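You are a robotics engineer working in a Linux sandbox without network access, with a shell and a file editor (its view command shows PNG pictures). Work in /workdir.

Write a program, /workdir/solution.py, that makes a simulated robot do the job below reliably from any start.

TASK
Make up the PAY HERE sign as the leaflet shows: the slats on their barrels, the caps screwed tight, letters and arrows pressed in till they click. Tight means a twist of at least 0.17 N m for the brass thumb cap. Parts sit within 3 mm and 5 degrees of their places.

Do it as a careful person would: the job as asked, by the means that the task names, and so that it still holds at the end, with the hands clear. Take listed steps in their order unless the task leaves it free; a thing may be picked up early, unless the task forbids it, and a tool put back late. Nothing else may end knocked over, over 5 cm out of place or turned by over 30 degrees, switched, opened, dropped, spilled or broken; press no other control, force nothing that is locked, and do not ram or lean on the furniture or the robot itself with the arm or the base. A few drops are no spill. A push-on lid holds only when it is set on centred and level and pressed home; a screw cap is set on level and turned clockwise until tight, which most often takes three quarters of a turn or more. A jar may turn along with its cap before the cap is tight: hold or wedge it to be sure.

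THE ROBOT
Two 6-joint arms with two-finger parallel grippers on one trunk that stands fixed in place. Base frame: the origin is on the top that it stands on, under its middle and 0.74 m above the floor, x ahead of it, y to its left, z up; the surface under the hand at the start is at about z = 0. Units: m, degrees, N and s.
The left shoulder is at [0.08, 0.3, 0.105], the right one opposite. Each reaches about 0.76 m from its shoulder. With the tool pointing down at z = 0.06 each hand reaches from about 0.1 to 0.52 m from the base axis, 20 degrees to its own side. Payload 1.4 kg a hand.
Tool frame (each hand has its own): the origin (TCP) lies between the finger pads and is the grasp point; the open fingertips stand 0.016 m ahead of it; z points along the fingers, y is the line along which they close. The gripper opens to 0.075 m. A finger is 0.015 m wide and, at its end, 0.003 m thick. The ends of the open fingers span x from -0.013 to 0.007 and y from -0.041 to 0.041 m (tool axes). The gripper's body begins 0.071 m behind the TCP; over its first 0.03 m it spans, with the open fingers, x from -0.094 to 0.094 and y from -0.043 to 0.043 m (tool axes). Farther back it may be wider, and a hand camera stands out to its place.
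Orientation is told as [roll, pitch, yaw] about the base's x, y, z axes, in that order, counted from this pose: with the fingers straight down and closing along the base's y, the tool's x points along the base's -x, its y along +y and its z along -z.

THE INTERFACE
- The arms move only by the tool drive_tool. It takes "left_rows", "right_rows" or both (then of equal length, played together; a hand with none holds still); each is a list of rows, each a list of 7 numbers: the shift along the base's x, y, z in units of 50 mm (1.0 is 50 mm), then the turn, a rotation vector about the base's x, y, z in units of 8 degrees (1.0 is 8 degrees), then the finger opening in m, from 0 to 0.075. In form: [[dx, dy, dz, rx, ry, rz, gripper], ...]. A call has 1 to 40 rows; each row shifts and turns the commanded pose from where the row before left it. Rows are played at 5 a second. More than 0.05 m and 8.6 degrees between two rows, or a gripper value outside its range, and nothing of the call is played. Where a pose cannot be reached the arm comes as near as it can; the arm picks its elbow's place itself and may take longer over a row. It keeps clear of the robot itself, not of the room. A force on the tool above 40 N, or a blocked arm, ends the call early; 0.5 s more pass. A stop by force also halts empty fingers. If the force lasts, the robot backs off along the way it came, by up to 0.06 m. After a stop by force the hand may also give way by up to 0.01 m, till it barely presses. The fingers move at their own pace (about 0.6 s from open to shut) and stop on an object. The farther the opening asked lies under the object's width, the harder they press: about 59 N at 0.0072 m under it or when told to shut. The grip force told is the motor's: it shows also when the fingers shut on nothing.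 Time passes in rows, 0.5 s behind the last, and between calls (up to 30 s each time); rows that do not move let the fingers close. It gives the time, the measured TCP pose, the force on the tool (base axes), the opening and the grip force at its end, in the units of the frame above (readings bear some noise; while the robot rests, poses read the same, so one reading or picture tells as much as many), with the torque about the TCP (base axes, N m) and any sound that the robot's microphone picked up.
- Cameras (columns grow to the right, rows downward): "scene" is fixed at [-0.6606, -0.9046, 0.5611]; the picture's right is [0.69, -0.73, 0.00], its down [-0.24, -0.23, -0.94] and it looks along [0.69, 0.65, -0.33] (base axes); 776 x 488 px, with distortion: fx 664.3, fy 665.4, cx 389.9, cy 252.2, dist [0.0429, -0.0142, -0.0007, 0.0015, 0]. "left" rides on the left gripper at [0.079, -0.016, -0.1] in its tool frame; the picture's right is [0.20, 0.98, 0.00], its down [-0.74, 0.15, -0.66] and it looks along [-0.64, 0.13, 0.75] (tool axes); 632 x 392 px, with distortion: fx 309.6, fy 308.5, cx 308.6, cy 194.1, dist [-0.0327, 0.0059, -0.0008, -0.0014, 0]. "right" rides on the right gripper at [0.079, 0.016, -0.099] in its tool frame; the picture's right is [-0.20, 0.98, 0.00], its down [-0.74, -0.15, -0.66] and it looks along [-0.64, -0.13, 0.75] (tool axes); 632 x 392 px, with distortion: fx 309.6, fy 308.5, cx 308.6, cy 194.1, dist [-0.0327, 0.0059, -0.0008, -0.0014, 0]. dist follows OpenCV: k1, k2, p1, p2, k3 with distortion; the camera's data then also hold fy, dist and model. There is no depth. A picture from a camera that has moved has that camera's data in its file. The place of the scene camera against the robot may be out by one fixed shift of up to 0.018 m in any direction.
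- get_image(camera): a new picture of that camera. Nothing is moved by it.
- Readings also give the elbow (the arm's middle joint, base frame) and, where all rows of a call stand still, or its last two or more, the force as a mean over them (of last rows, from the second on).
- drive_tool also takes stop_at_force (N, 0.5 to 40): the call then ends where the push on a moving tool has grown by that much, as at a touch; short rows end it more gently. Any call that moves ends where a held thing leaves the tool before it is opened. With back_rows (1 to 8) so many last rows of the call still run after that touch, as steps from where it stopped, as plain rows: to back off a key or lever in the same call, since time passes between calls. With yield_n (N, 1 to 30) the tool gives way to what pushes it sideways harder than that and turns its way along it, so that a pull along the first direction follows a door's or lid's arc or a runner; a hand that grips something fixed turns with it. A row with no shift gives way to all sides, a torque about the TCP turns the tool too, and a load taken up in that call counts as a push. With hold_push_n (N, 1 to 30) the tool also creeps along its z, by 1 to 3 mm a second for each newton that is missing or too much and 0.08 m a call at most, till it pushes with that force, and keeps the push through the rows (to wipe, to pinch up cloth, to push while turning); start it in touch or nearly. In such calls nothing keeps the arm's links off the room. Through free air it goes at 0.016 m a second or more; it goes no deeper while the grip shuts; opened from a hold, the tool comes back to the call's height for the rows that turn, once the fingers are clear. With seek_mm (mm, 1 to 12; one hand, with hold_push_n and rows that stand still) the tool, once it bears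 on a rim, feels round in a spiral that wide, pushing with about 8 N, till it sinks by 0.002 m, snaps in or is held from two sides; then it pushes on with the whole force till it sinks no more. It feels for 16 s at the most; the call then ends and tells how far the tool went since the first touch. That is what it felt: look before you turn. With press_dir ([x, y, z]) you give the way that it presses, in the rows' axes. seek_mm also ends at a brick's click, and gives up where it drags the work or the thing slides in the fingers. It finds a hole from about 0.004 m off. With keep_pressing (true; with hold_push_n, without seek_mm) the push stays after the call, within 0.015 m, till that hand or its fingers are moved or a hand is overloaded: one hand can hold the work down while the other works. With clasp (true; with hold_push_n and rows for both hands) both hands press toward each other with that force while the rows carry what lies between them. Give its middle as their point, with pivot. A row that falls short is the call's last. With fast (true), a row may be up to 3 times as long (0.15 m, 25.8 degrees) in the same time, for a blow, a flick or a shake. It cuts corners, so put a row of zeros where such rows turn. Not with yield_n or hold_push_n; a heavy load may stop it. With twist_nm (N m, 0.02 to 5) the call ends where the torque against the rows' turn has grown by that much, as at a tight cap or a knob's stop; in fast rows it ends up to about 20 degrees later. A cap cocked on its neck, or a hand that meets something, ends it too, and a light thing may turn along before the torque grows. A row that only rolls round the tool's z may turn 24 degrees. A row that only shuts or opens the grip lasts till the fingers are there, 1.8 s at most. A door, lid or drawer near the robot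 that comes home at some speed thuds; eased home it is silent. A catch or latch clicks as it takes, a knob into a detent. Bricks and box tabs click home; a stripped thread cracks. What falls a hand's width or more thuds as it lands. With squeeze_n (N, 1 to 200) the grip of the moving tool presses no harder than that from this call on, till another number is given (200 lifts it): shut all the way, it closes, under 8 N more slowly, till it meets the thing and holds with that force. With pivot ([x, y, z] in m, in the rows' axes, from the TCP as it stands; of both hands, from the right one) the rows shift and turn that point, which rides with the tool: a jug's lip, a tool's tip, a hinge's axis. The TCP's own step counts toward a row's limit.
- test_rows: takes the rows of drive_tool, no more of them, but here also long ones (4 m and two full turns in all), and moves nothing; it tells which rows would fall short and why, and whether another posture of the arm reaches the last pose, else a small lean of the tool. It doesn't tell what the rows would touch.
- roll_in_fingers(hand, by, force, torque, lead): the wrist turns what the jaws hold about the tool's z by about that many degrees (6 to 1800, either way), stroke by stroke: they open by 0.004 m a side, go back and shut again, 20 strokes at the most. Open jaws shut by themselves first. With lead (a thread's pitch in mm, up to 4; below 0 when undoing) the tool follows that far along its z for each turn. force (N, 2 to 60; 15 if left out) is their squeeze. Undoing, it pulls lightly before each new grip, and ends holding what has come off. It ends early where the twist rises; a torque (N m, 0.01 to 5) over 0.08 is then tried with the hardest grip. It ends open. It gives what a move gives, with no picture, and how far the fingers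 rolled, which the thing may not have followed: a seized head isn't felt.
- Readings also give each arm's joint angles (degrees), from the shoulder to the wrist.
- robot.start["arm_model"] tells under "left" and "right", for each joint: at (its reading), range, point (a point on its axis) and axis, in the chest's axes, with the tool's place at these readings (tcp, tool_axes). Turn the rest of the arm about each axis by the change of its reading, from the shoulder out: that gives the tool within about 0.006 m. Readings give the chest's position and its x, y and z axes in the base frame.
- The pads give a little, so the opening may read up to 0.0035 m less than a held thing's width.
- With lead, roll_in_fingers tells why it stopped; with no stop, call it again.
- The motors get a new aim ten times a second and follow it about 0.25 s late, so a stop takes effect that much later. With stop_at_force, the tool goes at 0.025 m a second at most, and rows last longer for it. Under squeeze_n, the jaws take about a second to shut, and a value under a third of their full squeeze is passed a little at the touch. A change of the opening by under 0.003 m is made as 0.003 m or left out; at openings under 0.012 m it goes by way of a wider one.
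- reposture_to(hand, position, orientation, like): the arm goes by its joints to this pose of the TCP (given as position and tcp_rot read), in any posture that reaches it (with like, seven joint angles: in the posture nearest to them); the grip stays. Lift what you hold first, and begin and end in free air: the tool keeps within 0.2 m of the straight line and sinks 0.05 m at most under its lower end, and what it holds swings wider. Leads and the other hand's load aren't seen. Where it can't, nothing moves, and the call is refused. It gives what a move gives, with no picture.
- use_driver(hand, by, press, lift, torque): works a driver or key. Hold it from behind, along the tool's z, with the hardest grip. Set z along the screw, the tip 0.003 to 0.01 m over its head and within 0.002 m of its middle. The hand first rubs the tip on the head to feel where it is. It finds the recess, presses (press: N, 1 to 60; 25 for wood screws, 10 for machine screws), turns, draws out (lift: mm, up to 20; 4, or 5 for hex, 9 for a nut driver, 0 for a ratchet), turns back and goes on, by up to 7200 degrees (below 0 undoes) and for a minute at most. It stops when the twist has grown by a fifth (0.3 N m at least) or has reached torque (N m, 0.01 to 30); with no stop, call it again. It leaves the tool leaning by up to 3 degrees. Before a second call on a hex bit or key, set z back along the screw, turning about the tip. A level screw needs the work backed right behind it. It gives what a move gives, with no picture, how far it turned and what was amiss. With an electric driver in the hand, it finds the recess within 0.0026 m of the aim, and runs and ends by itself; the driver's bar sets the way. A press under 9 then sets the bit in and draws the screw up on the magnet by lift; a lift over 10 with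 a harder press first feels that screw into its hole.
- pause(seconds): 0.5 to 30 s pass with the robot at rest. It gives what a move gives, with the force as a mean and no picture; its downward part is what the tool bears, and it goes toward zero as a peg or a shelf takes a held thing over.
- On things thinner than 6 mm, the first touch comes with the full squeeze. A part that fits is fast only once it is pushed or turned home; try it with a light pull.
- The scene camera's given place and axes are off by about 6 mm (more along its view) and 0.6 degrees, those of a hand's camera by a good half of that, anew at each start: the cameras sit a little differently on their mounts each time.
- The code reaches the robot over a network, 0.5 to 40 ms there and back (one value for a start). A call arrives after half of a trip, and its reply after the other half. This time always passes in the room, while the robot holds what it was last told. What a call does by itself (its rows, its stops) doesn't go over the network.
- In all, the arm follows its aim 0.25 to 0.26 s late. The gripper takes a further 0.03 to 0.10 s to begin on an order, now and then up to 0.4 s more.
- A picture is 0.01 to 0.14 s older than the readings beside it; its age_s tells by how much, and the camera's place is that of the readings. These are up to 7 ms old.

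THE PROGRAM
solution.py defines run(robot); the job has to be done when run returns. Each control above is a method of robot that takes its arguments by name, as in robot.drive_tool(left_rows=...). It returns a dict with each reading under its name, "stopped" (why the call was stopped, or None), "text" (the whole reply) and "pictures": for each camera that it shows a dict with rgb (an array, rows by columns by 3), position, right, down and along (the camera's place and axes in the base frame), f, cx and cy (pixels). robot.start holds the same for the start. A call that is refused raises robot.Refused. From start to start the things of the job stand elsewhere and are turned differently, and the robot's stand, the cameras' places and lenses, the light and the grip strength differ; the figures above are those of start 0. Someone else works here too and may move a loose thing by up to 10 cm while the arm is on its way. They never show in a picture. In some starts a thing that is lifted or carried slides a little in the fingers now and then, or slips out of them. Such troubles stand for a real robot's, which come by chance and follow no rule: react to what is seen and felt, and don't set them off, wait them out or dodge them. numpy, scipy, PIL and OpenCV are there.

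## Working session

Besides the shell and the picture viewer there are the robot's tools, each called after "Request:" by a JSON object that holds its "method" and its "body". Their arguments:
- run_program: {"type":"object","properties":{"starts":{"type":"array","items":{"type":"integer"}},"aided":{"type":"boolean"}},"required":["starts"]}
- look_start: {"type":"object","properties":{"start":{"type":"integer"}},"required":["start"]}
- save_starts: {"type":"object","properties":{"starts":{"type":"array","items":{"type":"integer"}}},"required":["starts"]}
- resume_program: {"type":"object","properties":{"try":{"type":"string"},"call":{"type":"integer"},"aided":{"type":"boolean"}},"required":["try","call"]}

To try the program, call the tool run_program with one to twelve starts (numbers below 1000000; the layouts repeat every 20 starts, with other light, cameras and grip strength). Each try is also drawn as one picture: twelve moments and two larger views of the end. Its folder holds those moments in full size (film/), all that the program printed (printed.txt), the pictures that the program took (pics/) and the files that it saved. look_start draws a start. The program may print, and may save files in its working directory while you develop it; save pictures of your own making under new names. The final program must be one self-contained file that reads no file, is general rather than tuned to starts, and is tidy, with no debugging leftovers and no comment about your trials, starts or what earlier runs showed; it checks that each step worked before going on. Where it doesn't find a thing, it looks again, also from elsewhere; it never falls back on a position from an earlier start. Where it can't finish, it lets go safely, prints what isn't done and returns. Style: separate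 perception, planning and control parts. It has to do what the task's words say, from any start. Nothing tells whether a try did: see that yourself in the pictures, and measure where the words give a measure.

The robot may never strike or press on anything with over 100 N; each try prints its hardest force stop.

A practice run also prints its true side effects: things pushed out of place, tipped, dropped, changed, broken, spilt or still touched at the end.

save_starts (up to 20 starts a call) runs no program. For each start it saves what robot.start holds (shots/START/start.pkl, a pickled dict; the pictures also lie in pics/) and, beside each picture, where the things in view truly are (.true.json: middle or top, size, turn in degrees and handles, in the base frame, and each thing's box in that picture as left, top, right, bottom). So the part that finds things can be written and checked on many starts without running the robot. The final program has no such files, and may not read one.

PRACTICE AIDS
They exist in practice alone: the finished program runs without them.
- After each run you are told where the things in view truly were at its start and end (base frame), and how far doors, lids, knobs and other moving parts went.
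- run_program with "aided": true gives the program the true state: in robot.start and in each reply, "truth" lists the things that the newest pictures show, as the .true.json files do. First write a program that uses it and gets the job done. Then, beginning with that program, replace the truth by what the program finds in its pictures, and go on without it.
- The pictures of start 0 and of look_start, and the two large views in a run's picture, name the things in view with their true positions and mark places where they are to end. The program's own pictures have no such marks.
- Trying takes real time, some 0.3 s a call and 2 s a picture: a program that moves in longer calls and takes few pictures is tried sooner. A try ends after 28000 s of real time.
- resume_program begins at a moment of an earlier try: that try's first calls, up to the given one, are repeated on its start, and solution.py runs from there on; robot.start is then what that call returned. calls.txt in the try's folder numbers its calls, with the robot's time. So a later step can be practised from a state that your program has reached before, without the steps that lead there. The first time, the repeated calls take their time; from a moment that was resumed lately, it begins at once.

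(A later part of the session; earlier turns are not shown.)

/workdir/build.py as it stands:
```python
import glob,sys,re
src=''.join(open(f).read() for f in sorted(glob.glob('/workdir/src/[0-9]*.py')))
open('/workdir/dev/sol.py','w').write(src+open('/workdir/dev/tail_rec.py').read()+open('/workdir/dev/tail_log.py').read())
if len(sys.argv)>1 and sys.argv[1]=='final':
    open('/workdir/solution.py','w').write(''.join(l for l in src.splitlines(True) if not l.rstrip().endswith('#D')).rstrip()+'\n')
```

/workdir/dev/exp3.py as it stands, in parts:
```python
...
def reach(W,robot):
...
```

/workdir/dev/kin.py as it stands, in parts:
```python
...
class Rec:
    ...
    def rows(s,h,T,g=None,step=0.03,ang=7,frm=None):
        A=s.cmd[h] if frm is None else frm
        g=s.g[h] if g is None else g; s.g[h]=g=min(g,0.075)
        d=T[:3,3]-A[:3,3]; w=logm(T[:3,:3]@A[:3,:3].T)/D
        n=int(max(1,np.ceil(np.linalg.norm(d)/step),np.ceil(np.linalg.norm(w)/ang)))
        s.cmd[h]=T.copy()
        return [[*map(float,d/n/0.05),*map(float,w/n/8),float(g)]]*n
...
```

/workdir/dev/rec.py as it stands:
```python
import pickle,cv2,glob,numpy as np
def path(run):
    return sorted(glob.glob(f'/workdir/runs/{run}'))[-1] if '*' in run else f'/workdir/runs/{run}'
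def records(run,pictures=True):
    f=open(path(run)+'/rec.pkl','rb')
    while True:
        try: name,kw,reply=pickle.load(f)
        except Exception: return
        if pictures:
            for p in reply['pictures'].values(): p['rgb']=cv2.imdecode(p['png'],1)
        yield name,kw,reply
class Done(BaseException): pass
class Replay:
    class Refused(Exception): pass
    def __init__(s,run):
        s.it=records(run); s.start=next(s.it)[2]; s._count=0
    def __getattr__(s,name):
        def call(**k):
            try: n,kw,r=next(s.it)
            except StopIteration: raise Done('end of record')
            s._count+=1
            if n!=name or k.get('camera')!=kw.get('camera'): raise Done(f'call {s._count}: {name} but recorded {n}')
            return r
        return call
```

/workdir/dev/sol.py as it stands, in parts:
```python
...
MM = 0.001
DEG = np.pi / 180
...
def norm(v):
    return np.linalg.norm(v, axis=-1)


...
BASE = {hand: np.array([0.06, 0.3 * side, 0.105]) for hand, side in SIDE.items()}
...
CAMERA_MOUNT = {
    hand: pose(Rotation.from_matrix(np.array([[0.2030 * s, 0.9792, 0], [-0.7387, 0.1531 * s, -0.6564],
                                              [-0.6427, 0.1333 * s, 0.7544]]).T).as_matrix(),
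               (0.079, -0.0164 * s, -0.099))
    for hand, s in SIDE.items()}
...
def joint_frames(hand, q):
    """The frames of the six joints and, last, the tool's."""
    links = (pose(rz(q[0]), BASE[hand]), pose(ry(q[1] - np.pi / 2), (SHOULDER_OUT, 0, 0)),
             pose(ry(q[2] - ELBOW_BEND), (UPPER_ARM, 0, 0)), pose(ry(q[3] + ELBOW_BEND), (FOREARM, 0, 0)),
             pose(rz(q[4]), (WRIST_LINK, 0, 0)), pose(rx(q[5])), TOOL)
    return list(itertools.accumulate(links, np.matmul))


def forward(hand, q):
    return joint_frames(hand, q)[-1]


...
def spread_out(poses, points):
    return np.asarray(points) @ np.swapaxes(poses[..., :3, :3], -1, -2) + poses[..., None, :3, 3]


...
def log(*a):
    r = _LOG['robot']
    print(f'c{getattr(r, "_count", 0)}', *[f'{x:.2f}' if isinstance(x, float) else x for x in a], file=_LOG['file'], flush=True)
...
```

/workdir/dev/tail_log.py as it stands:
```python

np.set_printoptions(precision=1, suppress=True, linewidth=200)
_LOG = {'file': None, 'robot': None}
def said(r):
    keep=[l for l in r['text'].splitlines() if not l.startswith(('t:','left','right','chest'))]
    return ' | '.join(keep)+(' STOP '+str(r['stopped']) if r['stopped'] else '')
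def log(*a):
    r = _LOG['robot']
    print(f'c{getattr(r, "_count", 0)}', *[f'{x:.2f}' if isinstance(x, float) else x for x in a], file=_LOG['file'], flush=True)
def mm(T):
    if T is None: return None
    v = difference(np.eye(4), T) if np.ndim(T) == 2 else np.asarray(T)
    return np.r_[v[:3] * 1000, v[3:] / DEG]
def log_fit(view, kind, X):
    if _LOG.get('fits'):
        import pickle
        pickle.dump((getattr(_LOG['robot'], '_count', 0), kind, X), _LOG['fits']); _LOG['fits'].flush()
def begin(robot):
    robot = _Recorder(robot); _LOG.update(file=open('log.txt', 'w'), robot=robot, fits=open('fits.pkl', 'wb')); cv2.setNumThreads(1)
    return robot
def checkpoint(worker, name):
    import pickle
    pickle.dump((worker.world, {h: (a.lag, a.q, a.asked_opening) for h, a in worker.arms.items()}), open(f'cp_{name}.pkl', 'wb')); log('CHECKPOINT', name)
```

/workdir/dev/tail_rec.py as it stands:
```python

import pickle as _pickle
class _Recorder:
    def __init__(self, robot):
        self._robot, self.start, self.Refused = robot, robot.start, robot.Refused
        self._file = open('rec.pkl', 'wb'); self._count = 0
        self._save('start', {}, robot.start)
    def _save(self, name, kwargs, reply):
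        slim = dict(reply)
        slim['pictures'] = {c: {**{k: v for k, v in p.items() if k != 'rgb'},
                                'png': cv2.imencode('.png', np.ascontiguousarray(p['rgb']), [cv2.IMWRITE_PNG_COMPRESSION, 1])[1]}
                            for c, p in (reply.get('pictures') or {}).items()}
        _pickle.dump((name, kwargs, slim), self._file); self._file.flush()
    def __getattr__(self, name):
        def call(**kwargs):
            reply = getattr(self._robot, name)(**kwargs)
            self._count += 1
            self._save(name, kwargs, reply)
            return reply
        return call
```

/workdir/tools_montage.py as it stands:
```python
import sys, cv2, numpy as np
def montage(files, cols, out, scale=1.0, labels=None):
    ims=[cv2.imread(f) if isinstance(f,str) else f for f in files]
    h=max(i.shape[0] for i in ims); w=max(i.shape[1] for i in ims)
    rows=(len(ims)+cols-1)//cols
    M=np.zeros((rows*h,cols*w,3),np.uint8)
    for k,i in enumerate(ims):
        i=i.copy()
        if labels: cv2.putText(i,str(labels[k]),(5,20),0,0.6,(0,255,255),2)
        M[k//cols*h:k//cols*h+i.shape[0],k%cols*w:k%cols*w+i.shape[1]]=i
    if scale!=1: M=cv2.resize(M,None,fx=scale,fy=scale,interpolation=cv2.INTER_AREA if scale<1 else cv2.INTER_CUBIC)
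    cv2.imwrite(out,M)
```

View /workdir/start0/pics/000_scene.png

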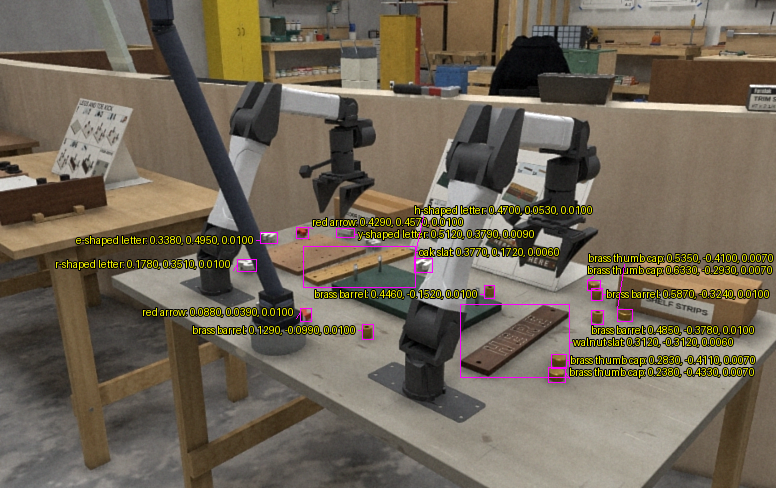

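```bash
cd /workdir; python3 - <<'E'
import pickle,collections,re
d=pickle.load(open('runs/010_start8/reach.pkl','rb'))
print(len(d))
c=collections.Counter(re.sub(r'[-\d.]+','N',t)[:330] for Q,t in d)
for k,v in c.most_common(12): print(v,k,'\n')
for Q,t in d[:4]: print(t,'\n')
E
ls runs tmp | head -150; cat runs/009_start3/log.txt | grep -v track | head -120
```

```text
485
248 every row is in reach 

34 left hand would fall short: row N, N, N, N, N (row N: the arm would meet the robot's body; short by N m and N degrees; no clear posture reaches the last pose from here) 

34 left hand would fall short: row N, N, N, N (row N: the arm would meet the robot's body; short by N m and N degrees; no clear posture reaches the last pose from here) 

27 left hand would fall short: row N, N (row N: the arm would meet the robot's body; short by N m and N degrees; no clear posture reaches the last pose from here; it does with the tool turned by [N, N, N] degrees about the base axes) 

27 left hand would fall short: row N, N, N, N, N, N (row N: the arm would meet the robot's body; short by N m and N degrees; no clear posture reaches the last pose from here) 

25 left hand would fall short: row N (row N: the arm would meet the robot's body; short by N m and N degrees; no clear posture reaches the last pose from here; it does with the tool turned by [N, N, N] degrees about the base axes) 

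22 left hand would fall short: row N, N, N (row N: the arm would meet the robot's body; short by N m and N degrees; no clear posture reaches the last pose from here) 

16 left hand would fall short: row N, N, N (row N: the arm would meet the robot's body; short by N m and N degrees; no clear posture reaches the last pose from here; it does with the tool turned by [N, N, N] degrees about the base axes) 

16 left hand would fall short: row N, N (row N: the arm would meet the robot's body; short by N m and N degrees; no clear posture reaches the last pose from here) 

11 left hand would fall short: row N, N, N, N (row N: the arm would meet the robot's body; short by N m and N degrees; no clear posture reaches the last pose from here; it does with the tool turned by [N, N, N] degrees about the base axes) 

7 left hand would fall short: row N, N, N, N, N, N, N (row N: the arm would meet the robot's body; short by N m and N degrees; no clear posture reaches the last pose from here) 

5 left hand would fall short: row N (row N: the arm would meet the robot's body; short by N m and N degrees; no clear posture reaches the last pose from here) 

every row is in reach 

every row is in reach 

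every row is in reach 

left hand would fall short: row 18, 19, 20 (row 18: the arm would meet the robot's body; short by 0.007 m and 3.0 degrees; no clear posture reaches the last pose from here; it does with the tool turned by [0.0, 14.0, 5.0] degrees about the base axes) 

runs:
002_start1
003_start0
004_start2
004_start5
004_start8
005_start12
005_start3
005_start8
005_start9
006_start8
007_start0
007_start1
007_start2
007_start3
007_start4
007_start5
007_start6
007_start7
007_start8
007_start9
008_start3
008_start5
009_start1
009_start3
009_start5
009_start7
010_start1
010_start2
010_start3
010_start4
010_start5
010_start6
010_start7
010_start8
010_start9
sol_009.py

tmp:
005_start12.ba
005_start12.sfm
005_start3.ba
005_start3.sfm
005_start8.ba
005_start8.sfm
005_start9.ba
005_start9.sfm
a.png
b.png
cams0.pkl
cams1.pkl
cams2.pkl
cams3.pkl
cams4.pkl
cams5.pkl
cams6.pkl
cams7.pkl
cams8.pkl
cams9.pkl
feel_009_start1.pkl
feel_009_start3.pkl
feel_009_start5.pkl
feel_009_start7.pkl
moves.pkl
o1
o2
obs0.pkl
obs1.pkl
obs2.pkl
obs3.pkl
obs4.pkl
obs5.pkl
obs6.pkl
obs7.pkl
obs8.pkl
obs9.pkl
sc0.png
sc1.png
sc2.png
sc3.png
sc4.png
w0.pkl
w1.pkl
w2.pkl
w3.pkl
w4.pkl
w5.pkl
w6.pkl
w7.pkl
w8.pkl
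w9.pkl
c52 [('P', 0.99), ('E', 0.98), ('Y', 1.0), ('R', 0.98), ('H', 1.0), ('A', 1.0), ('E', 0.98), ('arrow', 0.96), ('barrel', 0.98), ('arrow', 0.98), ('cap', 0.85), ('cap', 0.97), ('barrel', 0.94), ('barrel', 0.94), ('cap', 0.92), ('barrel', 0.93), ('cap', 0.94)]
c52 CHECKPOINT 0
c52 PLAN barrel right 0.83 True tilt 0.00 width 20.00
c54 relocate barrel q 0.84 (0.88, 1.0, 11) [ 0.1  0.1 -0.   1.5  0.3 -2. ]
c56 relocate barrel q 0.79 (0.84, 1.0, 19) [ -0.1  -0.4   0.5  -0.2  -0.1 -10. ]
c59 at grasp [-0.1  0.3 -0.5 -0.2 -0.1  0.2] F [ 1.4 -0.3  0.6]
c60 gripped 18.80 of 20.00 52.10 [-0.4 -0.1  0.4 -0.1 -0.1  0.1] F [ 1.  -0.2  0.5]
c62 feel barrel (0.65, 0.59, 8) [-0.5 -0.2  0.1  0.1  0.1 -0. ] w 18.80
c64 feel barrel (0.72, 0.6, 6) [-0.2 -0.1  0.3  0.   0.3  0. ] w 18.80
c64 aim [-0.3  1.2 14.1 -0.1 -0.6  0.2] lag 1.00 lost set()
c68 feel barrel (0.85, 0.59, 1) [-0.1 -0.   0.  -0.2  0.2  0. ] w 18.80
c68 aim [ 0.1  0.5 -1.  -0.3  0.3 -0.1] lag -1.00 lost set()
c69 seek barrel [ 0.8 -0.6 -2.2 -0.5 -0.7 -0.1] F [-3.5 -2.9  7.4] M [-8.  5.  0.] t 114.10 the right tool went since the first touch: [0.0002, 0.0004, 0.0]
c70 feel barrel (0.61, 0.58, 1) [-0.1  0.   0.4 -0.1 -0.5  0. ] w 18.60
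c70 after [ 0.5  0.5 -0.9 -0.  -0.4  0. ]
c73 CHECK 0.65 [ 0.9 -0.5  0.6  0.1 -0.  -0. ]
c73 PLAN barrel right 0.73 True tilt 0.00 width 20.00
c75 relocate barrel q 0.90 (0.92, 1.0, 4) [ 0.3  0.6  0.1  0.9 -0.4 -0.2]
c77 relocate barrel q 0.89 (0.94, 1.0, 12) [-0.8 -0.5  0.4  0.3  0.3 -5.8]
c81 at grasp [-0.4 -0.4 -1.8  0.2 -0.3 -0.1] F [ 0.4 -0.3  0.1]
c84 gripped 18.60 of 20.00 52.20 [ 0.5 -0.1  0.9 -0.1  0.2 -0. ] F [1.  0.  0.2]
c86 feel barrel (0.65, 0.58, 8) [-0.6 -0.1  0.2 -0.1 -0.3  0. ] w 18.60
c88 feel barrel (0.71, 0.58, 8) [ 0.1 -0.  -0.1  0.   0.2  0. ] w 18.60
c88 aim [ 0.9 -0.4 12.1  0.   0.  -0.1] lag 1.00 lost set()
c92 feel barrel (0.86, 0.58, 10) [-0.   0.   0.1 -0.1  0.1  0. ] w 18.60
c92 aim [-0.8 -0.3 -1.2 -0.2  0.4  0. ] lag -1.00 lost set()
c93 seek barrel [ 1.3 -1.1  0.2 -1.1  0.5 -0.8] F [-1.9  0.5  7.5] M [9. 1. 4.] t 155.90 the right tool went since the first touch: [0.0001, -0.0001, 0.0001]
c94 feel barrel (0.62, 0.57, 9) [-0.7 -0.1  0.9 -0.2 -0.4  0. ] w 18.60
c94 after [ 0.6  0.   0.1 -1.1  0.7 -0.3]
c97 CHECK 0.57 [-0.  -0.8  1.   0.4  0.  -0.3]
c97 PLAN barrel right 0.77 True tilt 0.00 width 20.00
c99 relocate barrel q 0.87 (0.91, 1.0, 12) [-0.7 -0.8 -0.1  1.4  0.8 -5.4]
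c101 relocate barrel q 0.78 (0.84, 1.0, 21) [ -0.3  -0.1   0.5  -0.2   0.1 -13. ]
c104 at grasp [ 1.  -0.9 -2.6 -0.   0.1  0.1] F [2.8 0.4 0. ]
c107 gripped 18.20 of 20.00 52.40 [-0.4 -0.4  0.9  0.2 -0.2 -0.2] F [ 0.8  0.  -0.6]
c109 feel barrel (0.76, 0.58, 19) [-0.3 -0.1  1.2 -0.1  0.5  0. ] w 18.20
c111 feel barrel (0.75, 0.59, 8) [-0.4 -0.1  0.6  0.1  0.3  0. ] w 18.20
c111 aim [-1.   1.2 12.4 -0.2 -0.4  0. ] lag 1.00 lost set()
c115 feel barrel (0.84, 0.58, 2) [-0.3 -0.1  0.4 -0.1  0.2  0. ] w 18.20
c115 aim [ 0.3 -0.3 -1.  -0.2  0.4 -0. ] lag -0.47 lost set()
c116 seek barrel [-0.2 -0.4 -0.2 -0.  -0.2  0.2] F [-1.   0.5 -0.7] M [-1.  1. -2.] t 181.20 the right tool went since the first touch: [-0.0005, -0.0002, -0.0277] | stopped in row 3 (right hand): it sank and bears again, or is held from two sides; the commanded pose is now the measured one STOP stopped in row 3 (right hand): it sank and bears again, or is held from two sides; the commanded pose is now the measured one
c117 feel barrel (0.71, 0.58, 4) [ 0.2  0.2 -0.2  0.5 -0.3 -0. ] w 18.20
c117 after [-0.4  0.6  0.1  0.8 -0.7 -0. ]
c120 CHECK 0.62 [ 0.   0.4  0.4  0.5 -0.1 -0.2]
c120 PLAN barrel right 0.83 True tilt 0.00 width 20.00
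c122 relocate barrel q 0.88 (0.92, 1.0, 13) [-1.6 -1.1  0.   1.   0.  -7.6]
c124 relocate barrel q 0.83 (0.85, 1.0, 10) [ -0.5  -0.6  -0.2   0.1   0.1 -13. ]
c126 at grasp [ 0.7 -0.6 -2.4  0.1 -0.3  0.1] F [ 0.6 -0.9  0.6]
c129 gripped 18.40 of 20.00 52.50 [ 0.3 -0.3  0.5 -0.1 -0.1 -0. ] F [ 0.8 -0.9  1.2]
c131 feel barrel (0.61, 0.58, 8) [-1.5 -0.2  0.2 -0.   0.3  0. ] w 18.40
c133 feel barrel (0.83, 0.56, 8) [ 0.6  0.  -0.8 -0.1 -0.2 -0. ] w 18.40
c133 aim [-1.5 -0.4 13.7 -0.5  0.  -0.3] lag 1.00 lost set()
c135 feel barrel (0.85, 0.56, 5) [ 0.5  0.1 -0.6  0.2 -0.1 -0. ] w 18.40
c135 aim [-0.2 -0.4  0.6  0.2 -0.2  0.3] lag -1.00 lost set()
c136 seek barrel [ 1.7 -0.5  0.2  0.3  0.8 -0.2] F [-1.1  2.   7.6] M [-8. -7.  5.] t 222.30 the right tool went since the first touch: [0.0004, -0.0002, 0.0001]
c137 feel barrel (0.71, 0.56, 5) [-0.5 -0.1  0.5 -0.3 -0.1  0. ] w 18.40
c137 after [ 1.1  0.3  0.5  0.4  0.9 -0.1]
c140 CHECK 0.56 [ 0.5 -0.1  0.2  0.5 -0.4 -1.3]
c140 CHECKPOINT 4
c140 PLAN oak right 2.02 True tilt 0.00 width 56.00
c148 at grasp [ 0.6 -1.2 -5.3  0.5  0.5 -0.1] F [1.6 2.9 0.4]
c150 gripped 55.40 of 56.00 52.50 [-0.1 -0.2 -0.4 -0.   0.2  0.1] F [2.  0.9 1.3]
c152 feel oak (0.9, 0.49, 1) [ 0.8 -0.2 -0.1  0.2 -0.1  0. ] w 55.40
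c152 route right 1 1 spare -20.86
c154 feel oak (0.91, 0.49, 0) [-0.   0.   0.   0.1 -0.   0. ] w 55.40
c154 aim [-3.1  1.5  9.   0.  -0.2  0.5] lag -1.00 lost set()
c158 feel oak (0.91, 0.49, 0) [ 0.  0. -0.  0.  0.  0.] w 55.40
c158 aim [-1.3  0.7  1.6  0.4  0.5 -0.3] lag -0.87 lost set()
c162 feel oak (0.91, 0.49, 0) [-0. -0.  0.  0. -0. -0.] w 55.40
c162 aim [ 0.1 -0.9 -0.4 -0.3 -0.1  0.1] lag -1.00 lost set()
c163 seek oak [-1.   0.7 -1.8  0.4 -0.9 -0.2] F [-1.9 -3.2  7.9] M [28.  4. 14.] t 269.30 the right tool went since the first touch: [0.0004, 0.0, -0.0004]
c164 feel oak (0.91, 0.48, 1) [ 0.1 -0.  -0.2 -0.4 -1.3 -0.3] w 55.40
c164 after [-1.2  0.9 -0.1 -0.2  0.3  0.2]
c167 CHECK [-0.2  0.7  0.5 -0.3  0.2  0.1] set()
c167 PLAN walnut right 9.84 False tilt 0.00 width 56.00
c175 at grasp [ 0.5 -0.1 -3.4 -0.  -0.3 -0. ] F [-0.5  0.2  0.7]
c178 gripped 55.40 of 56.00 51.40 [0.4 0.4 1.2 0.1 0.2 0.1] F [-0.4  0.2  0.9]
c180 feel walnut (0.92, 0.48, 3) [-0.4 -0.1  0.9 -0.3 -0.6  0.1] w 55.40
c182 feel walnut (0.94, 0.48, 0) [-0.1 -0.   0.1  0.  -0.1 -0. ] w 55.40
c184 setdown [ 0.6 -1.8 -0.6 -0.1 -0.1  0. ] 
c187 PLAN walnut right 0.73 True tilt 0.00 width 56.00
c193 at grasp [-0.9  1.1 -0.1  0.1 -0.3  0. ] F [ 0.1 -0.3 -0.7]
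c196 gripped 55.40 of 56.00 51.60 [ 0.6 -0.3  1.3  0.1  0.2  0.2] F [ 0.2  0.  -0.6]
c198 feel walnut (0.91, 0.48, 1) [-0.3 -0.2  0.3 -0.1 -0.1 -0.1] w 55.40
c198 route right 1 1 spare -5.55
c200 feel walnut (0.88, 0.48, 1) [-0.3 -0.2  0.3 -0.1 -0.3 -0.2] w 55.40
c200 aim [ 0.9  1.  11.7 -1.3  0.5 -0.1] lag 1.00 lost set()
c202 feel walnut (0.91, 0.48, 0) [ 0.1 -0.  -0.  -0.  -0.1  0. ] w 55.40
c202 aim [-0.  -0.1 -0.1 -0.2  0.   0.4] lag 1.00 lost set()
c203 seek walnut [-1.3  1.2 -1.3  0.3  0.   0.1] F [-0.3 -3.2  7.1] M [20.  6.  5.] t 335.20 the right tool went since the first touch: [0.0001, 0.0, -0.0002]
c204 feel walnut (0.91, 0.48, 0) [-0.1 -0.  -0.1 -0.2 -0.7 -0.1] w 55.40
c204 after [-1.3  0.8 -0.7  0.1  0.6  0.2]
c207 CHECK [-0.9  0.7 -0.2 -0.4  0.5  0.2] set()
c207 CHECKPOINT 6
c207 PLAN cap right 2.83 True tilt 0.00 width 25.00
c209 relocate cap q 0.90 (0.94, 1.0, 4) [-1.3  0.1  0.   0.7 -0.5  4.9]
c211 relocate cap q 0.88 (0.91, 1.0, 4) [0.1 0.  0.1 0.3 0.3 4.2]
c215 at grasp [ -3.2   6.4 -50.    1.2  -0.3  -6.1] F [ 0.6  0.9 -0.4]
c217 SETBACK the fingers did not get round the cap
c220 PLAN cap right 11.82 False tilt -12.00 width 25.00
c222 relocate cap q 0.87 (0.91, 1.0, 11) [-0.1 -0.4  0.1  0.4  0.3 -7.9]
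c224 relocate cap q 0.89 (0.93, 1.0, 7) [-0.   0.1  0.   0.5 -0.3 -5.4]
c228 at grasp [ 15.9   5.1 -66.2   2.9  -8.5 -12.1] F [-0.1  0.5  0.4]
c230 SETBACK the fingers did not get round the cap
c233 PLAN cap right 11.81 False tilt -12.00 width 25.00
c235 relocate cap q 0.88 (0.91, 1.0, 6) [ 0.  -0.   0.1  0.4  0.2 -5.6]
c237 relocate cap q 0.90 (0.93, 1.0, 6) [ 0.   0.   0.   0.3  0.1 -7.1]
c241 at grasp [ 11.1   3.4 -55.4   1.5  -6.   -2.1] F [-0.6  0.1  1.3]
c243 SETBACK the fingers did not get round the cap
c246 PLAN cap right 11.74 False tilt -12.00 width 25.00
c248 relocate cap q 0.85 (0.9, 1.0, 12) [ 0.2  0.1  0.1  0.5  0.3 -8.6]
c250 relocate cap q 0.85 (0.89, 1.0, 8) [  0.1   0.    0.   -0.    0.6 -10.3]
c254 at grasp [ 15.7   3.9 -71.3   2.4  -6.4 -10. ] F [-0.3  0.1 -0.5]
c256 SETBACK the fingers did not get round the cap
c259 PLAN cap right 2.75 True tilt 0.00 width 25.00
c261 relocate cap q 0.82 (0.85, 1.0, 6) [ 0.1 -0.1  0.   0.6  0.4 -8.1]
c263 relocate cap q 0.88 (0.91, 1.0, 11) [ 0.1  0.1  0.1  0.4  0.2 -8.9]
c267 at grasp [ -2.9   2.9 -76.1   0.6   5.4   1.9] F [-0.2  0.3  0.3]
c269 SETBACK the fingers did not get round the cap
c272 PLAN cap right 11.74 False tilt -12.00 width 25.00
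```

```bash
cd /workdir/dev; python3 ../build.py; cat > t15.py <<'E'
from util import *
import re,pickle
d=pickle.load(open('../runs/010_start8/reach.pkl','rb'))
ok=[];bad=[];rows=[]
for Q,t in d:
    m=re.search(r'row (\d+)',t) if 'short' in t else None
    if m is None: ok+=Q[8:]; continue
    k=int(m.group(1))-1; ok+=Q[8:k]; bad.append(Q[k]); 
    s=re.search(r'short by ([\d.]+) m and ([\d.]+)',t)
    # share of the row that was still possible
    A,B=forward('left',Q[k-1]),forward('left',Q[k]); L=norm(A[:3,3]-B[:3,3])
    rows.append((Q[k-1],Q[k],float(s.group(1)),float(s.group(2)),L))
pickle.dump((np.array(ok),np.array(bad),rows),open('../tmp/reach.pkl','wb'))
print(len(ok),len(bad))
import random; random.seed(0)
R=sorted(rows,key=lambda r:r[1][0])
for a,b,s,g,L in R[::4]:
    T=forward('left',b); cam=(T@CAMERA_MOUNT['left'])[:3,3]
    print(np.round(b/DEG).astype(int),'tcp',np.round(T[:3,3]*1000).astype(int),'r',round(norm(T[:2,3]-BASE['left'][:2])*1000),'cam',np.round(cam*1000).astype(int),'rc',round(norm(cam[:2]-BASE['left'][:2])*1000),s,g,round(L,3))
E
python3 t15.py
```

```text
4979 237
[-119  -31  143   74   11   62] tcp [ 76 186  70] r 115 cam [133 200 183] rc 123 0.009 6.0 0.008
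[-110  -21  139   73   13   53] tcp [ 93 182  72] r 123 cam [134 208 190] rc 118 0.007 5.0 0.009
[-103   -5  128   70   15   49] tcp [ 99 134  71] r 171 cam [127 165 191] rc 151 0.009 6.0 0.007
[-101   -9  128   61    0   11] tcp [ 34 125  58] r 177 cam [ 49 204 158] rc 97 0.005 1.0 0.012
[ -98   19   96   75   26 -110] tcp [ 48 -29  69] r 329 cam [-64 -65 120] rc 385 0.011 3.0 0.015
[-97   2 124  58  24  80] tcp [137  48  65] r 263 cam [168  66 187] rc 258 0.005 2.0 0.01
[-95 -29 134  83   4  33] tcp [ 90 222 101] r 84 cam [117 279 211] rc 61 0.011 4.0 0.012
[-93 -11 131  82   3   8] tcp [ 70 217  87] r 83 cam [ 62 255 209] rc 45 0.011 4.0 0.009
[-92  10 117  48  16 115] tcp [131 -43  50] r 350 cam [178 -50 169] rc 369 0.011 2.0 0.02
[-91  25  92  63   0  98] tcp [ 94 -84  46] r 386 cam [175 -81 145] rc 398 0.016 2.0 0.024
[-91   8 111  54  -2  14] tcp [61 12 59] r 288 cam [ 69 105 147] rc 195 0.02 3.0 0.018
[-90   0 123  55  14 105] tcp [140  25  59] r 287 cam [195  24 174] rc 307 0.008 2.0 0.017
[-89  55  45  80   0  91] tcp [ 110 -188   31] r 491 cam [ 189 -172  130] rc 490 0.029 2.0 0.029
[-88  -1 124  59   0  29] tcp [87 91 47] r 211 cam [110 166 148] rc 143 0.007 2.0 0.014
[-88  -1 132  50   0 -42] tcp [38 93 15] r 208 cam [-29 138 114] rc 185 0.004 1.0 0.01
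[-87   2 119  55   6 -56] tcp [56 42 48] r 258 cam [-31  73 136] rc 245 0.012 3.0 0.012
[-86   7 111  58   3 -25] tcp [67 26 63] r 274 cam [  9  94 154] rc 212 0.009 2.0 0.017
[-85 -16 138  66   6  40] tcp [117 185  48] r 128 cam [139 243 160] rc 97 0.005 1.0 0.009
[-83 -33 140  73   0  30] tcp [ 92 213  71] r 93 cam [109 291 170] rc 50 0.008 1.0 0.01
[ -82   16  103   63    0 -108] tcp [ 67 -45  55] r 345 cam [  4 -97 153] rc 401 0.005 1.0 0.019
[-81  13 101  57  14 -49] tcp [120 -34  73] r 340 cam [ 22   2 145] rc 300 0.007 1.0 0.023
[-80  56  42  82   0 -37] tcp [ 115 -154   34] r 457 cam [  46 -112  133] rc 413 0.024 1.0 0.024
[-78 -22 134  68   0  11] tcp [ 94 179  73] r 125 cam [ 76 257 172] rc 46 0.007 1.0 0.007
[-77  15 110  68 -13 -43] tcp [48 53 51] r 247 cam [  3  61 170] rc 245 0.013 2.0 0.012
[-77  54  36  82   6 -34] tcp [ 163 -164   80] r 476 cam [  82 -112  164] rc 413 0.02 1.0 0.021
[-73 -36 141  75   0 -60] tcp [ 51 199  73] r 102 cam [-30 200 172] rc 134 0.011 1.0 0.011
[-70 -40 139  80  11 -73] tcp [ 84 206  84] r 97 cam [-12 183 165] rc 137 0.013 2.0 0.017
[-65 -33 138  82   5  46] tcp [131 256  88] r 84 cam [142 320 198] rc 84 0.02 1.0 0.017
[-62 -25 135  72   0  22] tcp [126 213  77] r 109 cam [103 286 179] rc 46 0.004 0.0 0.014
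[ -53  -35  142   77   18 -102] tcp [136 218  60] r 112 cam [ 79 126 129] rc 175 0.003 0.0 0.013
[-47 -34 138  77   0  53] tcp [151 253  85] r 102 cam [149 333 184] rc 95 0.003 0.0 0.009
[-42 -29 148  61   0 -74] tcp [121 187  27] r 129 cam [ 63 131 126] rc 169 0.009 0.0 0.012
[-36 -12 142  68  -7 -23] tcp [101 223  38] r 88 cam [ 57 215 157] rc 85 0.009 1.0 0.015
[-32 -46 138  80 -18  60] tcp [129 240  95] r 91 cam [121 348 163] rc 78 0.015 3.0 0.015
[-30 -39 143  77   0 -96] tcp [130 209  69] r 115 cam [116 129 167] rc 180 0.013 0.0 0.014
[-22 -38 140  80   0  93] tcp [175 302  83] r 115 cam [195 379 182] rc 157 0.005 0.0 0.013
[-13 -27 132  75   0   2] tcp [165 277  92] r 108 cam [ 85 283 192] rc 31 0.006 0.0 0.007
[-11 -13 137  67  -1  -5] tcp [167 273  47] r 110 cam [105 263 159] rc 58 0.01 1.0 0.011
[ -7 -32 141  72   0  58] tcp [167 324  65] r 110 cam [121 388 165] rc 107 0.003 0.0 0.012
[ -3 -36 140  68  -6  31] tcp [174 299  71] r 114 cam [ 87 340 155] rc 48 0.013 2.0 0.012
[  2 -37 138  76   4 -37] tcp [150 287  86] r 91 cam [ 95 218 178] rc 89 0.007 1.0 0.015
[  7 -33 141  73   0 -29] tcp [146 290  68] r 87 cam [ 95 230 168] rc 78 0.009 0.0 0.014
[ 15 -31 147  47   4 -13] tcp [217 345  37] r 163 cam [132 279 107] rc 75 0.005 2.0 0.007
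[ 22 -31 139  73   0 -38] tcp [158 310  73] r 99 cam [135 235 174] rc 99 0.003 0.0 0.013
[ 26 -27 151  62 -10 -60] tcp [172 282  26] r 113 cam [186 223 138] rc 148 0.009 1.0 0.013
[ 31 -37 143  75   0 -67] tcp [161 313  68] r 101 cam [189 238 167] rc 143 0.011 0.0 0.012
[ 34 -39 145  72 -22  81] tcp [163 343  57] r 112 cam [ 77 414 119] rc 116 0.014 3.0 0.015
[ 44 -33 142  73   0 -31] tcp [137 343  66] r 88 cam [134 263 166] rc 83 0.011 0.0 0.011
[ 48 -39 140  81   0 -96] tcp [161 347  84] r 111 cam [236 315 182] rc 177 0.01 0.0 0.016
[ 56 -40 145  65  17 -58] tcp [118 409  57] r 123 cam [180 318 123] rc 121 0.005 1.0 0.009
[ 58 -32 138  76   0  41] tcp [ 84 393  80] r 96 cam [ 15 358 181] rc 73 0.006 0.0 0.015
[ 62 -13 135  69   2  12] tcp [ 99 407  59] r 114 cam [ 74 351 171] rc 53 0.007 0.0 0.009
[ 64 -38 134  77  -4  21] tcp [ 97 387 103] r 94 cam [ 40 314 191] rc 24 0.003 1.0 0.015
[ 69 -33 143  67  20 -83] tcp [ 93 428  53] r 132 cam [196 392 119] rc 164 0.009 2.0 0.01
[ 74 -31 146  57   6 -33] tcp [105 422  37] r 130 cam [148 337 121] rc 96 0.008 1.0 0.009
[ 80 -24 140  65   0 -44] tcp [112 416  52] r 127 cam [170 361 152] rc 126 0.005 1.0 0.011
[ 83 -12 135  67  -2 -11] tcp [ 88 419  52] r 123 cam [110 359 163] rc 77 0.006 1.0 0.011
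[ 94   4 129  70  -6 -14] tcp [ 79 429  42] r 130 cam [106 405 164] rc 114 0.006 2.0 0.007
[101 -34 139  76   0 -22] tcp [ 62 380  79] r 80 cam [117 323 180] rc 62 0.009 3.0 0.013
[114 -16 134  70  -7 -43] tcp [ 54 436  67] r 136 cam [115 430 179] rc 141 0.008 4.0 0.011
```

```bash
cd /workdir/dev; cat > t16.py <<'E'
from util import *
import pickle
from scipy.optimize import least_squares
ok,bad,rows=pickle.load(open('../tmp/reach.pkl','rb'))
last=np.array([r[0] for r in rows])
ok=np.vstack([ok[::3],last])
def frames(Q): return np.array([joint_frames('left',q) for q in Q])
Fo,Fb=frames(ok),frames(bad)
def seg(p,a,b):
    d=b-a; t=np.clip(np.sum((p-a)*d,-1)/np.sum(d*d,-1),0,1); return norm(p-a-t[...,None]*d)
# spheres in tool axes (x,y,z,r), mm
S0=np.array([(-44,0,-166,35),(-44,0,-120,35),(-44,30,-85,30),(-44,-30,-85,30),(79,-16,-105,25),(40,-8,-110,15),(-20,30,-35,15),(-20,-30,-35,15),(0,27,5,8),(0,-27,5,8),(-44,0,-240,35)],float)
C0=np.array([40,40,35,  0,0,0,-60,0,300,25,  55,30],float)  # base r, shoulder r, upper arm r, trunk a, b, r, foot r, foot z
def clear(F,x):
    S=x[:S0.size].reshape(-1,4)*MM; c=x[S0.size:]*MM
    P=spread_out(F[:,6],S[:,:3]); P[:,-1]=F[:,3,:3,3]
    B=BASE['left']; sh=F[:,1,None,:3,3]; el=F[:,2,None,:3,3]
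    d=np.stack([seg(P,B*(1,1,0),B*(1,1,0.6))-c[0],norm(P-sh)-c[1],seg(P,sh,el)-c[2],seg(P,c[3:6],c[6:9])-c[9],seg(P,np.array([0,0,-.1]),np.array([0,0,c[11]-c[10]]))-c[10]],-1)-S[:,3,None]
    return d.reshape(len(F),-1)
x0=np.r_[S0.ravel(),C0]
def res(x,soft):
    f=lambda F:-soft*np.log(np.sum(np.exp(-np.clip(clear(F,x)*1000,-60,200)/soft),1))
    return np.r_[np.maximum(0,1-f(Fo)),np.maximum(0,1+f(Fb))*1.5,(x-x0)/25]
x=x0
for soft in (4,2,0.5):
    x=least_squares(res,x,args=(soft,),loss='soft_l1',max_nfev=40).x
    co,cb=clear(Fo,x).min(1)*1000,clear(Fb,x).min(1)*1000
    print('false bad',np.sort(co)[:12],(co<0).sum(),'\nfalse ok',np.sort(cb)[::-1][:12],(cb>0).sum())
print(x[:S0.size].reshape(-1,4).round(),x[S0.size:].round())
import collections; print(collections.Counter(divmod(int(i),5) for i in clear(Fb,x).argmin(1)))
for i in np.argsort(-cb)[:10]: print(np.round(bad[i]/DEG),Fb[i,6,:3,3]*1000,cb[i])
E
time python3 t16.py
```

```text
false bad [-33.32 -28.41 -24.44 -17.89 -16.85 -15.8  -15.19 -12.47 -11.4  -11.27  -9.44  -9.07] 58 
false ok [85.34 52.68 52.37 50.18 41.9  35.32 32.47 29.63 28.69 20.69 16.94 15.7 ] 70
false bad [-20.1  -20.1  -18.75 -16.52 -15.65 -15.26 -12.24 -12.19 -12.14 -12.12 -11.92 -11.59] 66 
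false ok [72.78 36.12 35.92 34.14 31.57 26.24 21.55 20.26 15.11 14.25 13.84 12.43] 55
false bad [-20.73 -20.12 -20.12 -19.98 -18.95 -14.47 -13.45 -13.38 -13.09 -12.52 -11.93 -11.56] 83 
false ok [73.72 37.42 36.41 32.55 28.98 24.14 18.6  18.29 14.37 12.22 10.51 10.5 ] 56
[[ -29.  -14. -222.   63.]
 [ -45.    0. -120.   36.]
 [ -49.   29. -119.   60.]
 [-103.  -43.  -96.   29.]
 [  69.  -16. -152.   37.]
 [  35.  -17. -115.    3.]
 [  54.   87. -130.    0.]
 [  17.  -65. -106.   17.]
 [   5.   41.  -35.    3.]
 [ -12.  -11.  -43.   32.]
 [ -44.   -0. -240.   37.]] [  42.   49.   45.   36. -153.   70.  -45.   68.  282.    0.   54.  114.]
Counter({(4, 2): 52, (9, 1): 27, (8, 1): 23, (6, 2): 19, (7, 2): 15, (2, 1): 15, (2, 2): 11, (4, 3): 10, (9, 4): 10, (3, 3): 9, (2, 3): 8, (7, 1): 6, (3, 4): 5, (0, 3): 5, (2, 4): 5, (6, 3): 4, (9, 3): 4, (8, 4): 3, (3, 1): 2, (3, 2): 2, (7, 4): 1, (7, 3): 1})
[-77.  54.  36.  82.   6. -34.] [ 162.57 -164.32   79.81] 73.72078543065561
[-80.  56.  42.  82.   0. -37.] [ 114.81 -153.63   34.44] 37.41748440269805
[-84.  51.  45.  80.  27. -81.] [ 149.54 -178.39   59.68] 36.40759246056099
[-83.  50.  47.  81.  18. -85.] [ 128.43 -170.86   53.85] 32.54791987782494
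[ 94.   4. 129.  70.  -6. -14.] [ 79.12 428.99  41.78] 28.97890067165767
[ 87. -12. 131.  74.  -4. -17.] [ 89.31 410.61  71.51] 24.13756383162282
[-89.  49.  47.  81.  18. -79.] [  82.32 -174.06   64.59] 18.604941544886948
[-70. -30. 140.  67.   8. -71.] [ 89.26 168.15  58.67] 18.285692834745653
[ 63. -18. 135.  73.   6.  31.] [ 73.79 413.6   72.08] 14.37387839300435
[ 73.  -7. 135.  68.  -3. -13.] [110.26 402.05  47.32] 12.218345915809621
real	0m50.393s
user	0m58.153s
sys	0m1.841s
```

```bash
cd /workdir/dev; cat > t16.py <<'E'
from util import *
import pickle
from scipy.optimize import least_squares
ok,bad,rows=pickle.load(open('../tmp/reach.pkl','rb'))
last=np.array([r[0] for r in rows])
ok=np.vstack([ok[::2],last])
def frames(Q): return np.array([joint_frames('left',q) for q in Q])
Fo,Fb=frames(ok),frames(bad)
def seg(p,a,b):
    a,b=np.asarray(a),np.asarray(b); d=b-a; t=np.clip(np.sum((p-a)*d,-1)/np.sum(d*d,-1),0,1); return norm(p-a-t[...,None]*d)
def box(p,c,h): return norm(np.maximum(np.abs(p-c)-h,0))
def cyl(p,c,r,top): return np.hypot(np.maximum(norm(p[...,:2]-c)-r,0),np.maximum(p[...,2]-top,0))
G={'tip':[(0,s*27,14) for s in(-1,1)]+[(0,s*31,-13) for s in (-1,1)],
   'back':[(-40,s*30,-25) for s in(-1,1)]+[(-63,s*30,-50) for s in (-1,1)],
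   'rack':[(x,y,z) for x in(-90,-44,5) for y in(-45,0,45) for z in(-71,-95)],
   'motor':[(-44,0,z) for z in(-110,-135)],'wrist':[(-44,0,-166),(-44,0,-200)],'cam':[(79,-16,-100)],'cam2':[(95,-20,-120)]}
other=joint_frames('right',np.array([0.4,26.3,72.9,82.8,0,0])*DEG)
names=['plate','base','shoulder','upper','pole','foot','oupper','obase']
def dist(F,lean=0.38,x0=0.0):
    out=[]; B=BASE['left']; sh=F[:,1,None,:3,3]; el=F[:,2,None,:3,3]
    for g in list(G)+['j4']:
        P=spread_out(F[:,6],np.array(G[g])*MM) if g in G else F[:,3,None,:3,3]
        out.append(np.stack([box(P,B*(1,1,0),(0.04,0.105,0.004)),cyl(P,B[:2],0.035,0.07),norm(P-sh)-0.035,seg(P,sh,el)-0.03,seg(P,(x0,0,0.05),(x0-lean*0.5,0,0.55))-0.02,cyl(P,np.zeros(2),0.05,0.035),
            seg(P,other[1][:3,3],other[2][:3,3])-0.03,cyl(P,BASE['right'][:2],0.035,0.12)],-1).min(1))
    return np.stack(out,1)*1000
Do,Db=dist(Fo),dist(Fb)
np.set_printoptions(precision=0)
print(names)
for g,r in zip(list(G)+['j4'],np.sort(Do,0)[1]): print(g.ljust(6),r)
lim=np.sort(Do,0)[1]
cb=(Db-lim).reshape(len(Db),-1).min(1)
print((cb>0).sum(),np.sort(cb)[::-1][:60])
for i in np.argsort(-cb)[:25]:
    a,b=divmod((Db[i]-lim).argmin(),len(names)); print(np.round(bad[i]/DEG),Fb[i,6,:3,3]*1000,round(cb[i]),(list(G)+['j4'])[a],names[b])
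import collections; print(collections.Counter(((list(G)+['j4'])[int(i)//len(names)],names[int(i)%len(names)]) for i in (Db-lim).reshape(len(Db),-1).argmin(1)))
E
time python3 t16.py
```

```text
['plate', 'base', 'shoulder', 'upper', 'pole', 'foot', 'oupper', 'obase']
tip    [ 7. 34. 19. 24. 22. 10. 86. 74.]
back   [39. 52. 23. 28. 35. 22. 68. 61.]
rack   [75. 54. 19. 24. 25. 50. 52. 43.]
motor  [129. 119.  81.  86.  76. 107. 106. 101.]
wrist  [182. 151.  99. 104.  80. 156. 102. 133.]
cam    [86. 55. 25. 18. 30. 55. 64. 79.]
cam2   [95. 56. 26. 14. 24. 61. 52. 69.]
j4     [254. 201. 142. 132.  98. 227. 109. 190.]
89 [34. 31. 30. 24. 23. 23. 23. 22. 21. 19. 19. 19. 19. 18. 18. 17. 16. 15. 15. 14. 12. 12. 12. 12. 12. 11. 11. 10. 10.  9.  9.  9.  9.  7.  7.  7.  6.  6.  6.  6.  5.  5.  5.  5.  4.  4.  4.  4.  4.  4.  4.  4.  4.  3.
  3.  3.  3.  3.  3.  3.]
[114. -16. 134.  70.  -7. -43.] [ 54. 436.  67.] 34 rack upper
[ 87. -12. 131.  74.  -4. -17.] [ 89. 411.  72.] 31 tip base
[ 97. -23. 136.  67.   0. -41.] [ 73. 432.  66.] 30 rack upper
[-85. -16. 138.  66.   6.  40.] [117. 185.  48.] 24 tip plate
[ 63. -18. 135.  73.   6.  31.] [ 74. 414.  72.] 23 tip shoulder
[ 73.  -7. 135.  68.  -3. -13.] [110. 402.  47.] 23 tip plate
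[-101.  -16.  140.   67.   13.   55.] [109. 171.  54.] 23 j4 foot
[ 83. -12. 135.  67.  -2. -11.] [ 88. 419.  52.] 22 cam upper
[-85. -26. 142.  61.  -6.  53.] [ 90. 164.  44.] 21 rack base
[ 94.   4. 129.  70.  -6. -14.] [ 79. 429.  42.] 19 tip plate
[-70. -30. 140.  67.   8. -71.] [ 89. 168.  59.] 19 rack shoulder
[-64. -25. 143.  65. -11. -74.] [ 51. 154.  53.] 19 motor upper
[-95. -27. 144.  59.   9. -58.] [ 34. 158.  40.] 19 rack base
[ 80. -24. 140.  65.   0. -44.] [112. 416.  52.] 18 rack shoulder
[ -83.  -24.  142.   69.   22. -105.] [100. 164.  41.] 18 tip plate
[-110.  -21.  139.   73.   13.   53.] [ 93. 182.  72.] 17 rack upper
[-107.   44.   65.   75.   24.   79.] [  34. -143.   63.] 16 j4 pole
[-98. -29. 138.  71.   0. -32.] [ 23. 199.  70.] 15 rack upper
[-30. -16. 137.  75. -12. -39.] [111. 200.  72.] 15 rack upper
[ 74. -31. 146.  57.   6. -33.] [105. 422.  37.] 14 rack base
[-47. -29. 139.  71.   0. -51.] [111. 195.  70.] 12 rack upper
[ 64. -25. 141.  66.   0.  31.] [ 88. 409.  52.] 12 cam shoulder
[-71.   1. 129.  71.   5.  12.] [120. 192.  49.] 12 cam2 upper
[ 70. -30. 141.  66.  -5.  44.] [ 86. 418.  58.] 12 rack shoulder
[-39. -18. 138.  75. -12. -41.] [ 91. 194.  73.] 12 rack upper
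Counter({('rack', 'upper'): 24, ('tip', 'upper'): 22, ('cam', 'upper'): 20, ('rack', 'pole'): 17, ('rack', 'shoulder'): 15, ('back', 'shoulder'): 14, ('tip', 'base'): 13, ('cam2', 'upper'): 11, ('cam', 'shoulder'): 10, ('back', 'base'): 7, ('cam2', 'pole'): 6, ('tip', 'plate'): 6, ('tip', 'foot'): 6, ('tip', 'pole'): 6, ('j4', 'pole'): 6, ('motor', 'upper'): 6, ('back', 'pole'): 5, ('cam', 'pole'): 4, ('rack', 'base'): 4, ('cam2', 'shoulder'): 4, ('tip', 'shoulder'): 4, ('motor', 'shoulder'): 3, ('motor', 'plate'): 3, ('motor', 'oupper'): 3, ('motor', 'pole'): 2, ('j4', 'foot'): 2, ('rack', 'plate'): 2, ('wrist', 'pole'): 2, ('motor', 'base'): 2, ('j4', 'obase'): 2, ('back', 'foot'): 1, ('wrist', 'obase'): 1, ('j4', 'oupper'): 1, ('tip', 'oupper'): 1, ('tip', 'obase'): 1, ('rack', 'foot'): 1})
real	0m1.007s
user	0m0.956s
sys	0m0.133s
```

```bash
cd /workdir/dev; sed -i 's/box(P,B\*(1,1,0),(0.04,0.105,0.004))/box(P,B*(1,1,0),(0.03,0.09,0.05))/' t16.py; python3 t16.py
```

```text
['plate', 'base', 'shoulder', 'upper', 'pole', 'foot', 'oupper', 'obase']
tip    [11. 34. 19. 24. 22. 10. 86. 74.]
back   [21. 52. 23. 28. 35. 22. 68. 61.]
rack   [38. 54. 19. 24. 25. 50. 52. 43.]
motor  [ 93. 119.  81.  86.  76. 107. 106. 101.]
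wrist  [144. 151.  99. 104.  80. 156. 102. 133.]
cam    [55. 55. 25. 18. 30. 55. 64. 79.]
cam2   [50. 56. 26. 14. 24. 61. 52. 69.]
j4     [216. 201. 142. 132.  98. 227. 109. 190.]
70 [16. 15. 14. 14. 13. 11. 10. 10.  9.  9.  9.  7.  7.  7.  6.  6.  6.  6.  6.  5.  5.  5.  5.  5.  4.  4.  4.  4.  4.  4.  4.  4.  4.  3.  3.  3.  3.  3.  3.  3.  3.  2.  2.  2.  2.  2.  2.  2.  2.  2.  2.  2.  2.  2.
  1.  1.  1.  1.  1.  1.]
[-107.   44.   65.   75.   24.   79.] [  34. -143.   63.] 16 j4 pole
[-95. -27. 144.  59.   9. -58.] [ 34. 158.  40.] 15 tip plate
[ 83. -12. 135.  67.  -2. -11.] [ 88. 419.  52.] 14 tip plate
[ 94.   4. 129.  70.  -6. -14.] [ 79. 429.  42.] 14 tip plate
[-85. -26. 142.  61.  -6.  53.] [ 90. 164.  44.] 13 tip plate
[ 97. -23. 136.  67.   0. -41.] [ 73. 432.  66.] 11 tip plate
[ 74. -31. 146.  57.   6. -33.] [105. 422.  37.] 10 tip plate
[114. -16. 134.  70.  -7. -43.] [ 54. 436.  67.] 10 tip plate
[-47. -29. 139.  71.   0. -51.] [111. 195.  70.] 9 tip plate
[-77. -40. 145.  62. -21.  55.] [ 65. 165.  60.] 9 rack shoulder
[ -83.  -24.  142.   69.   22. -105.] [100. 164.  41.] 9 tip plate
[-88.  22.  98.  75.   8.  30.] [116.  40.  61.] 7 rack pole
[-64. -25. 143.  65. -11. -74.] [ 51. 154.  53.] 7 back plate
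[-101.  -16.  140.   67.   13.   55.] [109. 171.  54.] 7 tip plate
[-48. -13. 136.  58.   0.  -1.] [159. 190.  41.] 6 cam shoulder
[-42. -21. 141.  61.   0.  28.] [168. 231.  42.] 6 cam shoulder
[-62. -25. 135.  72.   0.  22.] [126. 213.  77.] 6 tip plate
[ -3. -36. 140.  68.  -6.  31.] [174. 299.  71.] 6 cam upper
[ 69. -33. 143.  67.  20. -83.] [ 93. 428.  53.] 6 tip plate
[ 22. -31. 139.  73.   0. -38.] [158. 310.  73.] 5 rack upper
[-71.   1. 129.  71.   5.  12.] [120. 192.  49.] 5 tip plate
[ 33. -48. 142.  72. -16.  42.] [156. 341.  84.] 5 rack upper
[-79. -23. 137.  57.  -3.  18.] [ 96. 142.  60.] 5 cam shoulder
[-77. -31. 147.  56.   6. -39.] [ 80. 170.  33.] 5 tip plate
[-91.  45.  59.  77. -18.  89.] [  40. -157.   47.] 4 tip obase
Counter({('tip', 'plate'): 43, ('tip', 'upper'): 22, ('rack', 'pole'): 17, ('cam', 'upper'): 15, ('back', 'shoulder'): 14, ('rack', 'upper'): 12, ('rack', 'shoulder'): 11, ('cam2', 'upper'): 10, ('cam', 'shoulder'): 9, ('tip', 'base'): 8, ('cam2', 'pole'): 6, ('tip', 'foot'): 6, ('tip', 'pole'): 6, ('j4', 'pole'): 6, ('back', 'pole'): 5, ('back', 'base'): 5, ('cam', 'pole'): 4, ('cam2', 'shoulder'): 4, ('motor', 'upper'): 4, ('motor', 'shoulder'): 3, ('motor', 'oupper'): 3, ('tip', 'shoulder'): 3, ('motor', 'pole'): 2, ('rack', 'plate'): 2, ('wrist', 'pole'): 2, ('motor', 'base'): 2, ('j4', 'obase'): 2, ('j4', 'foot'): 1, ('rack', 'base'): 1, ('back', 'foot'): 1, ('wrist', 'obase'): 1, ('j4', 'oupper'): 1, ('motor', 'plate'): 1, ('back', 'plate'): 1, ('j4', 'plate'): 1, ('tip', 'oupper'): 1, ('tip', 'obase'): 1, ('rack', 'foot'): 1})
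```

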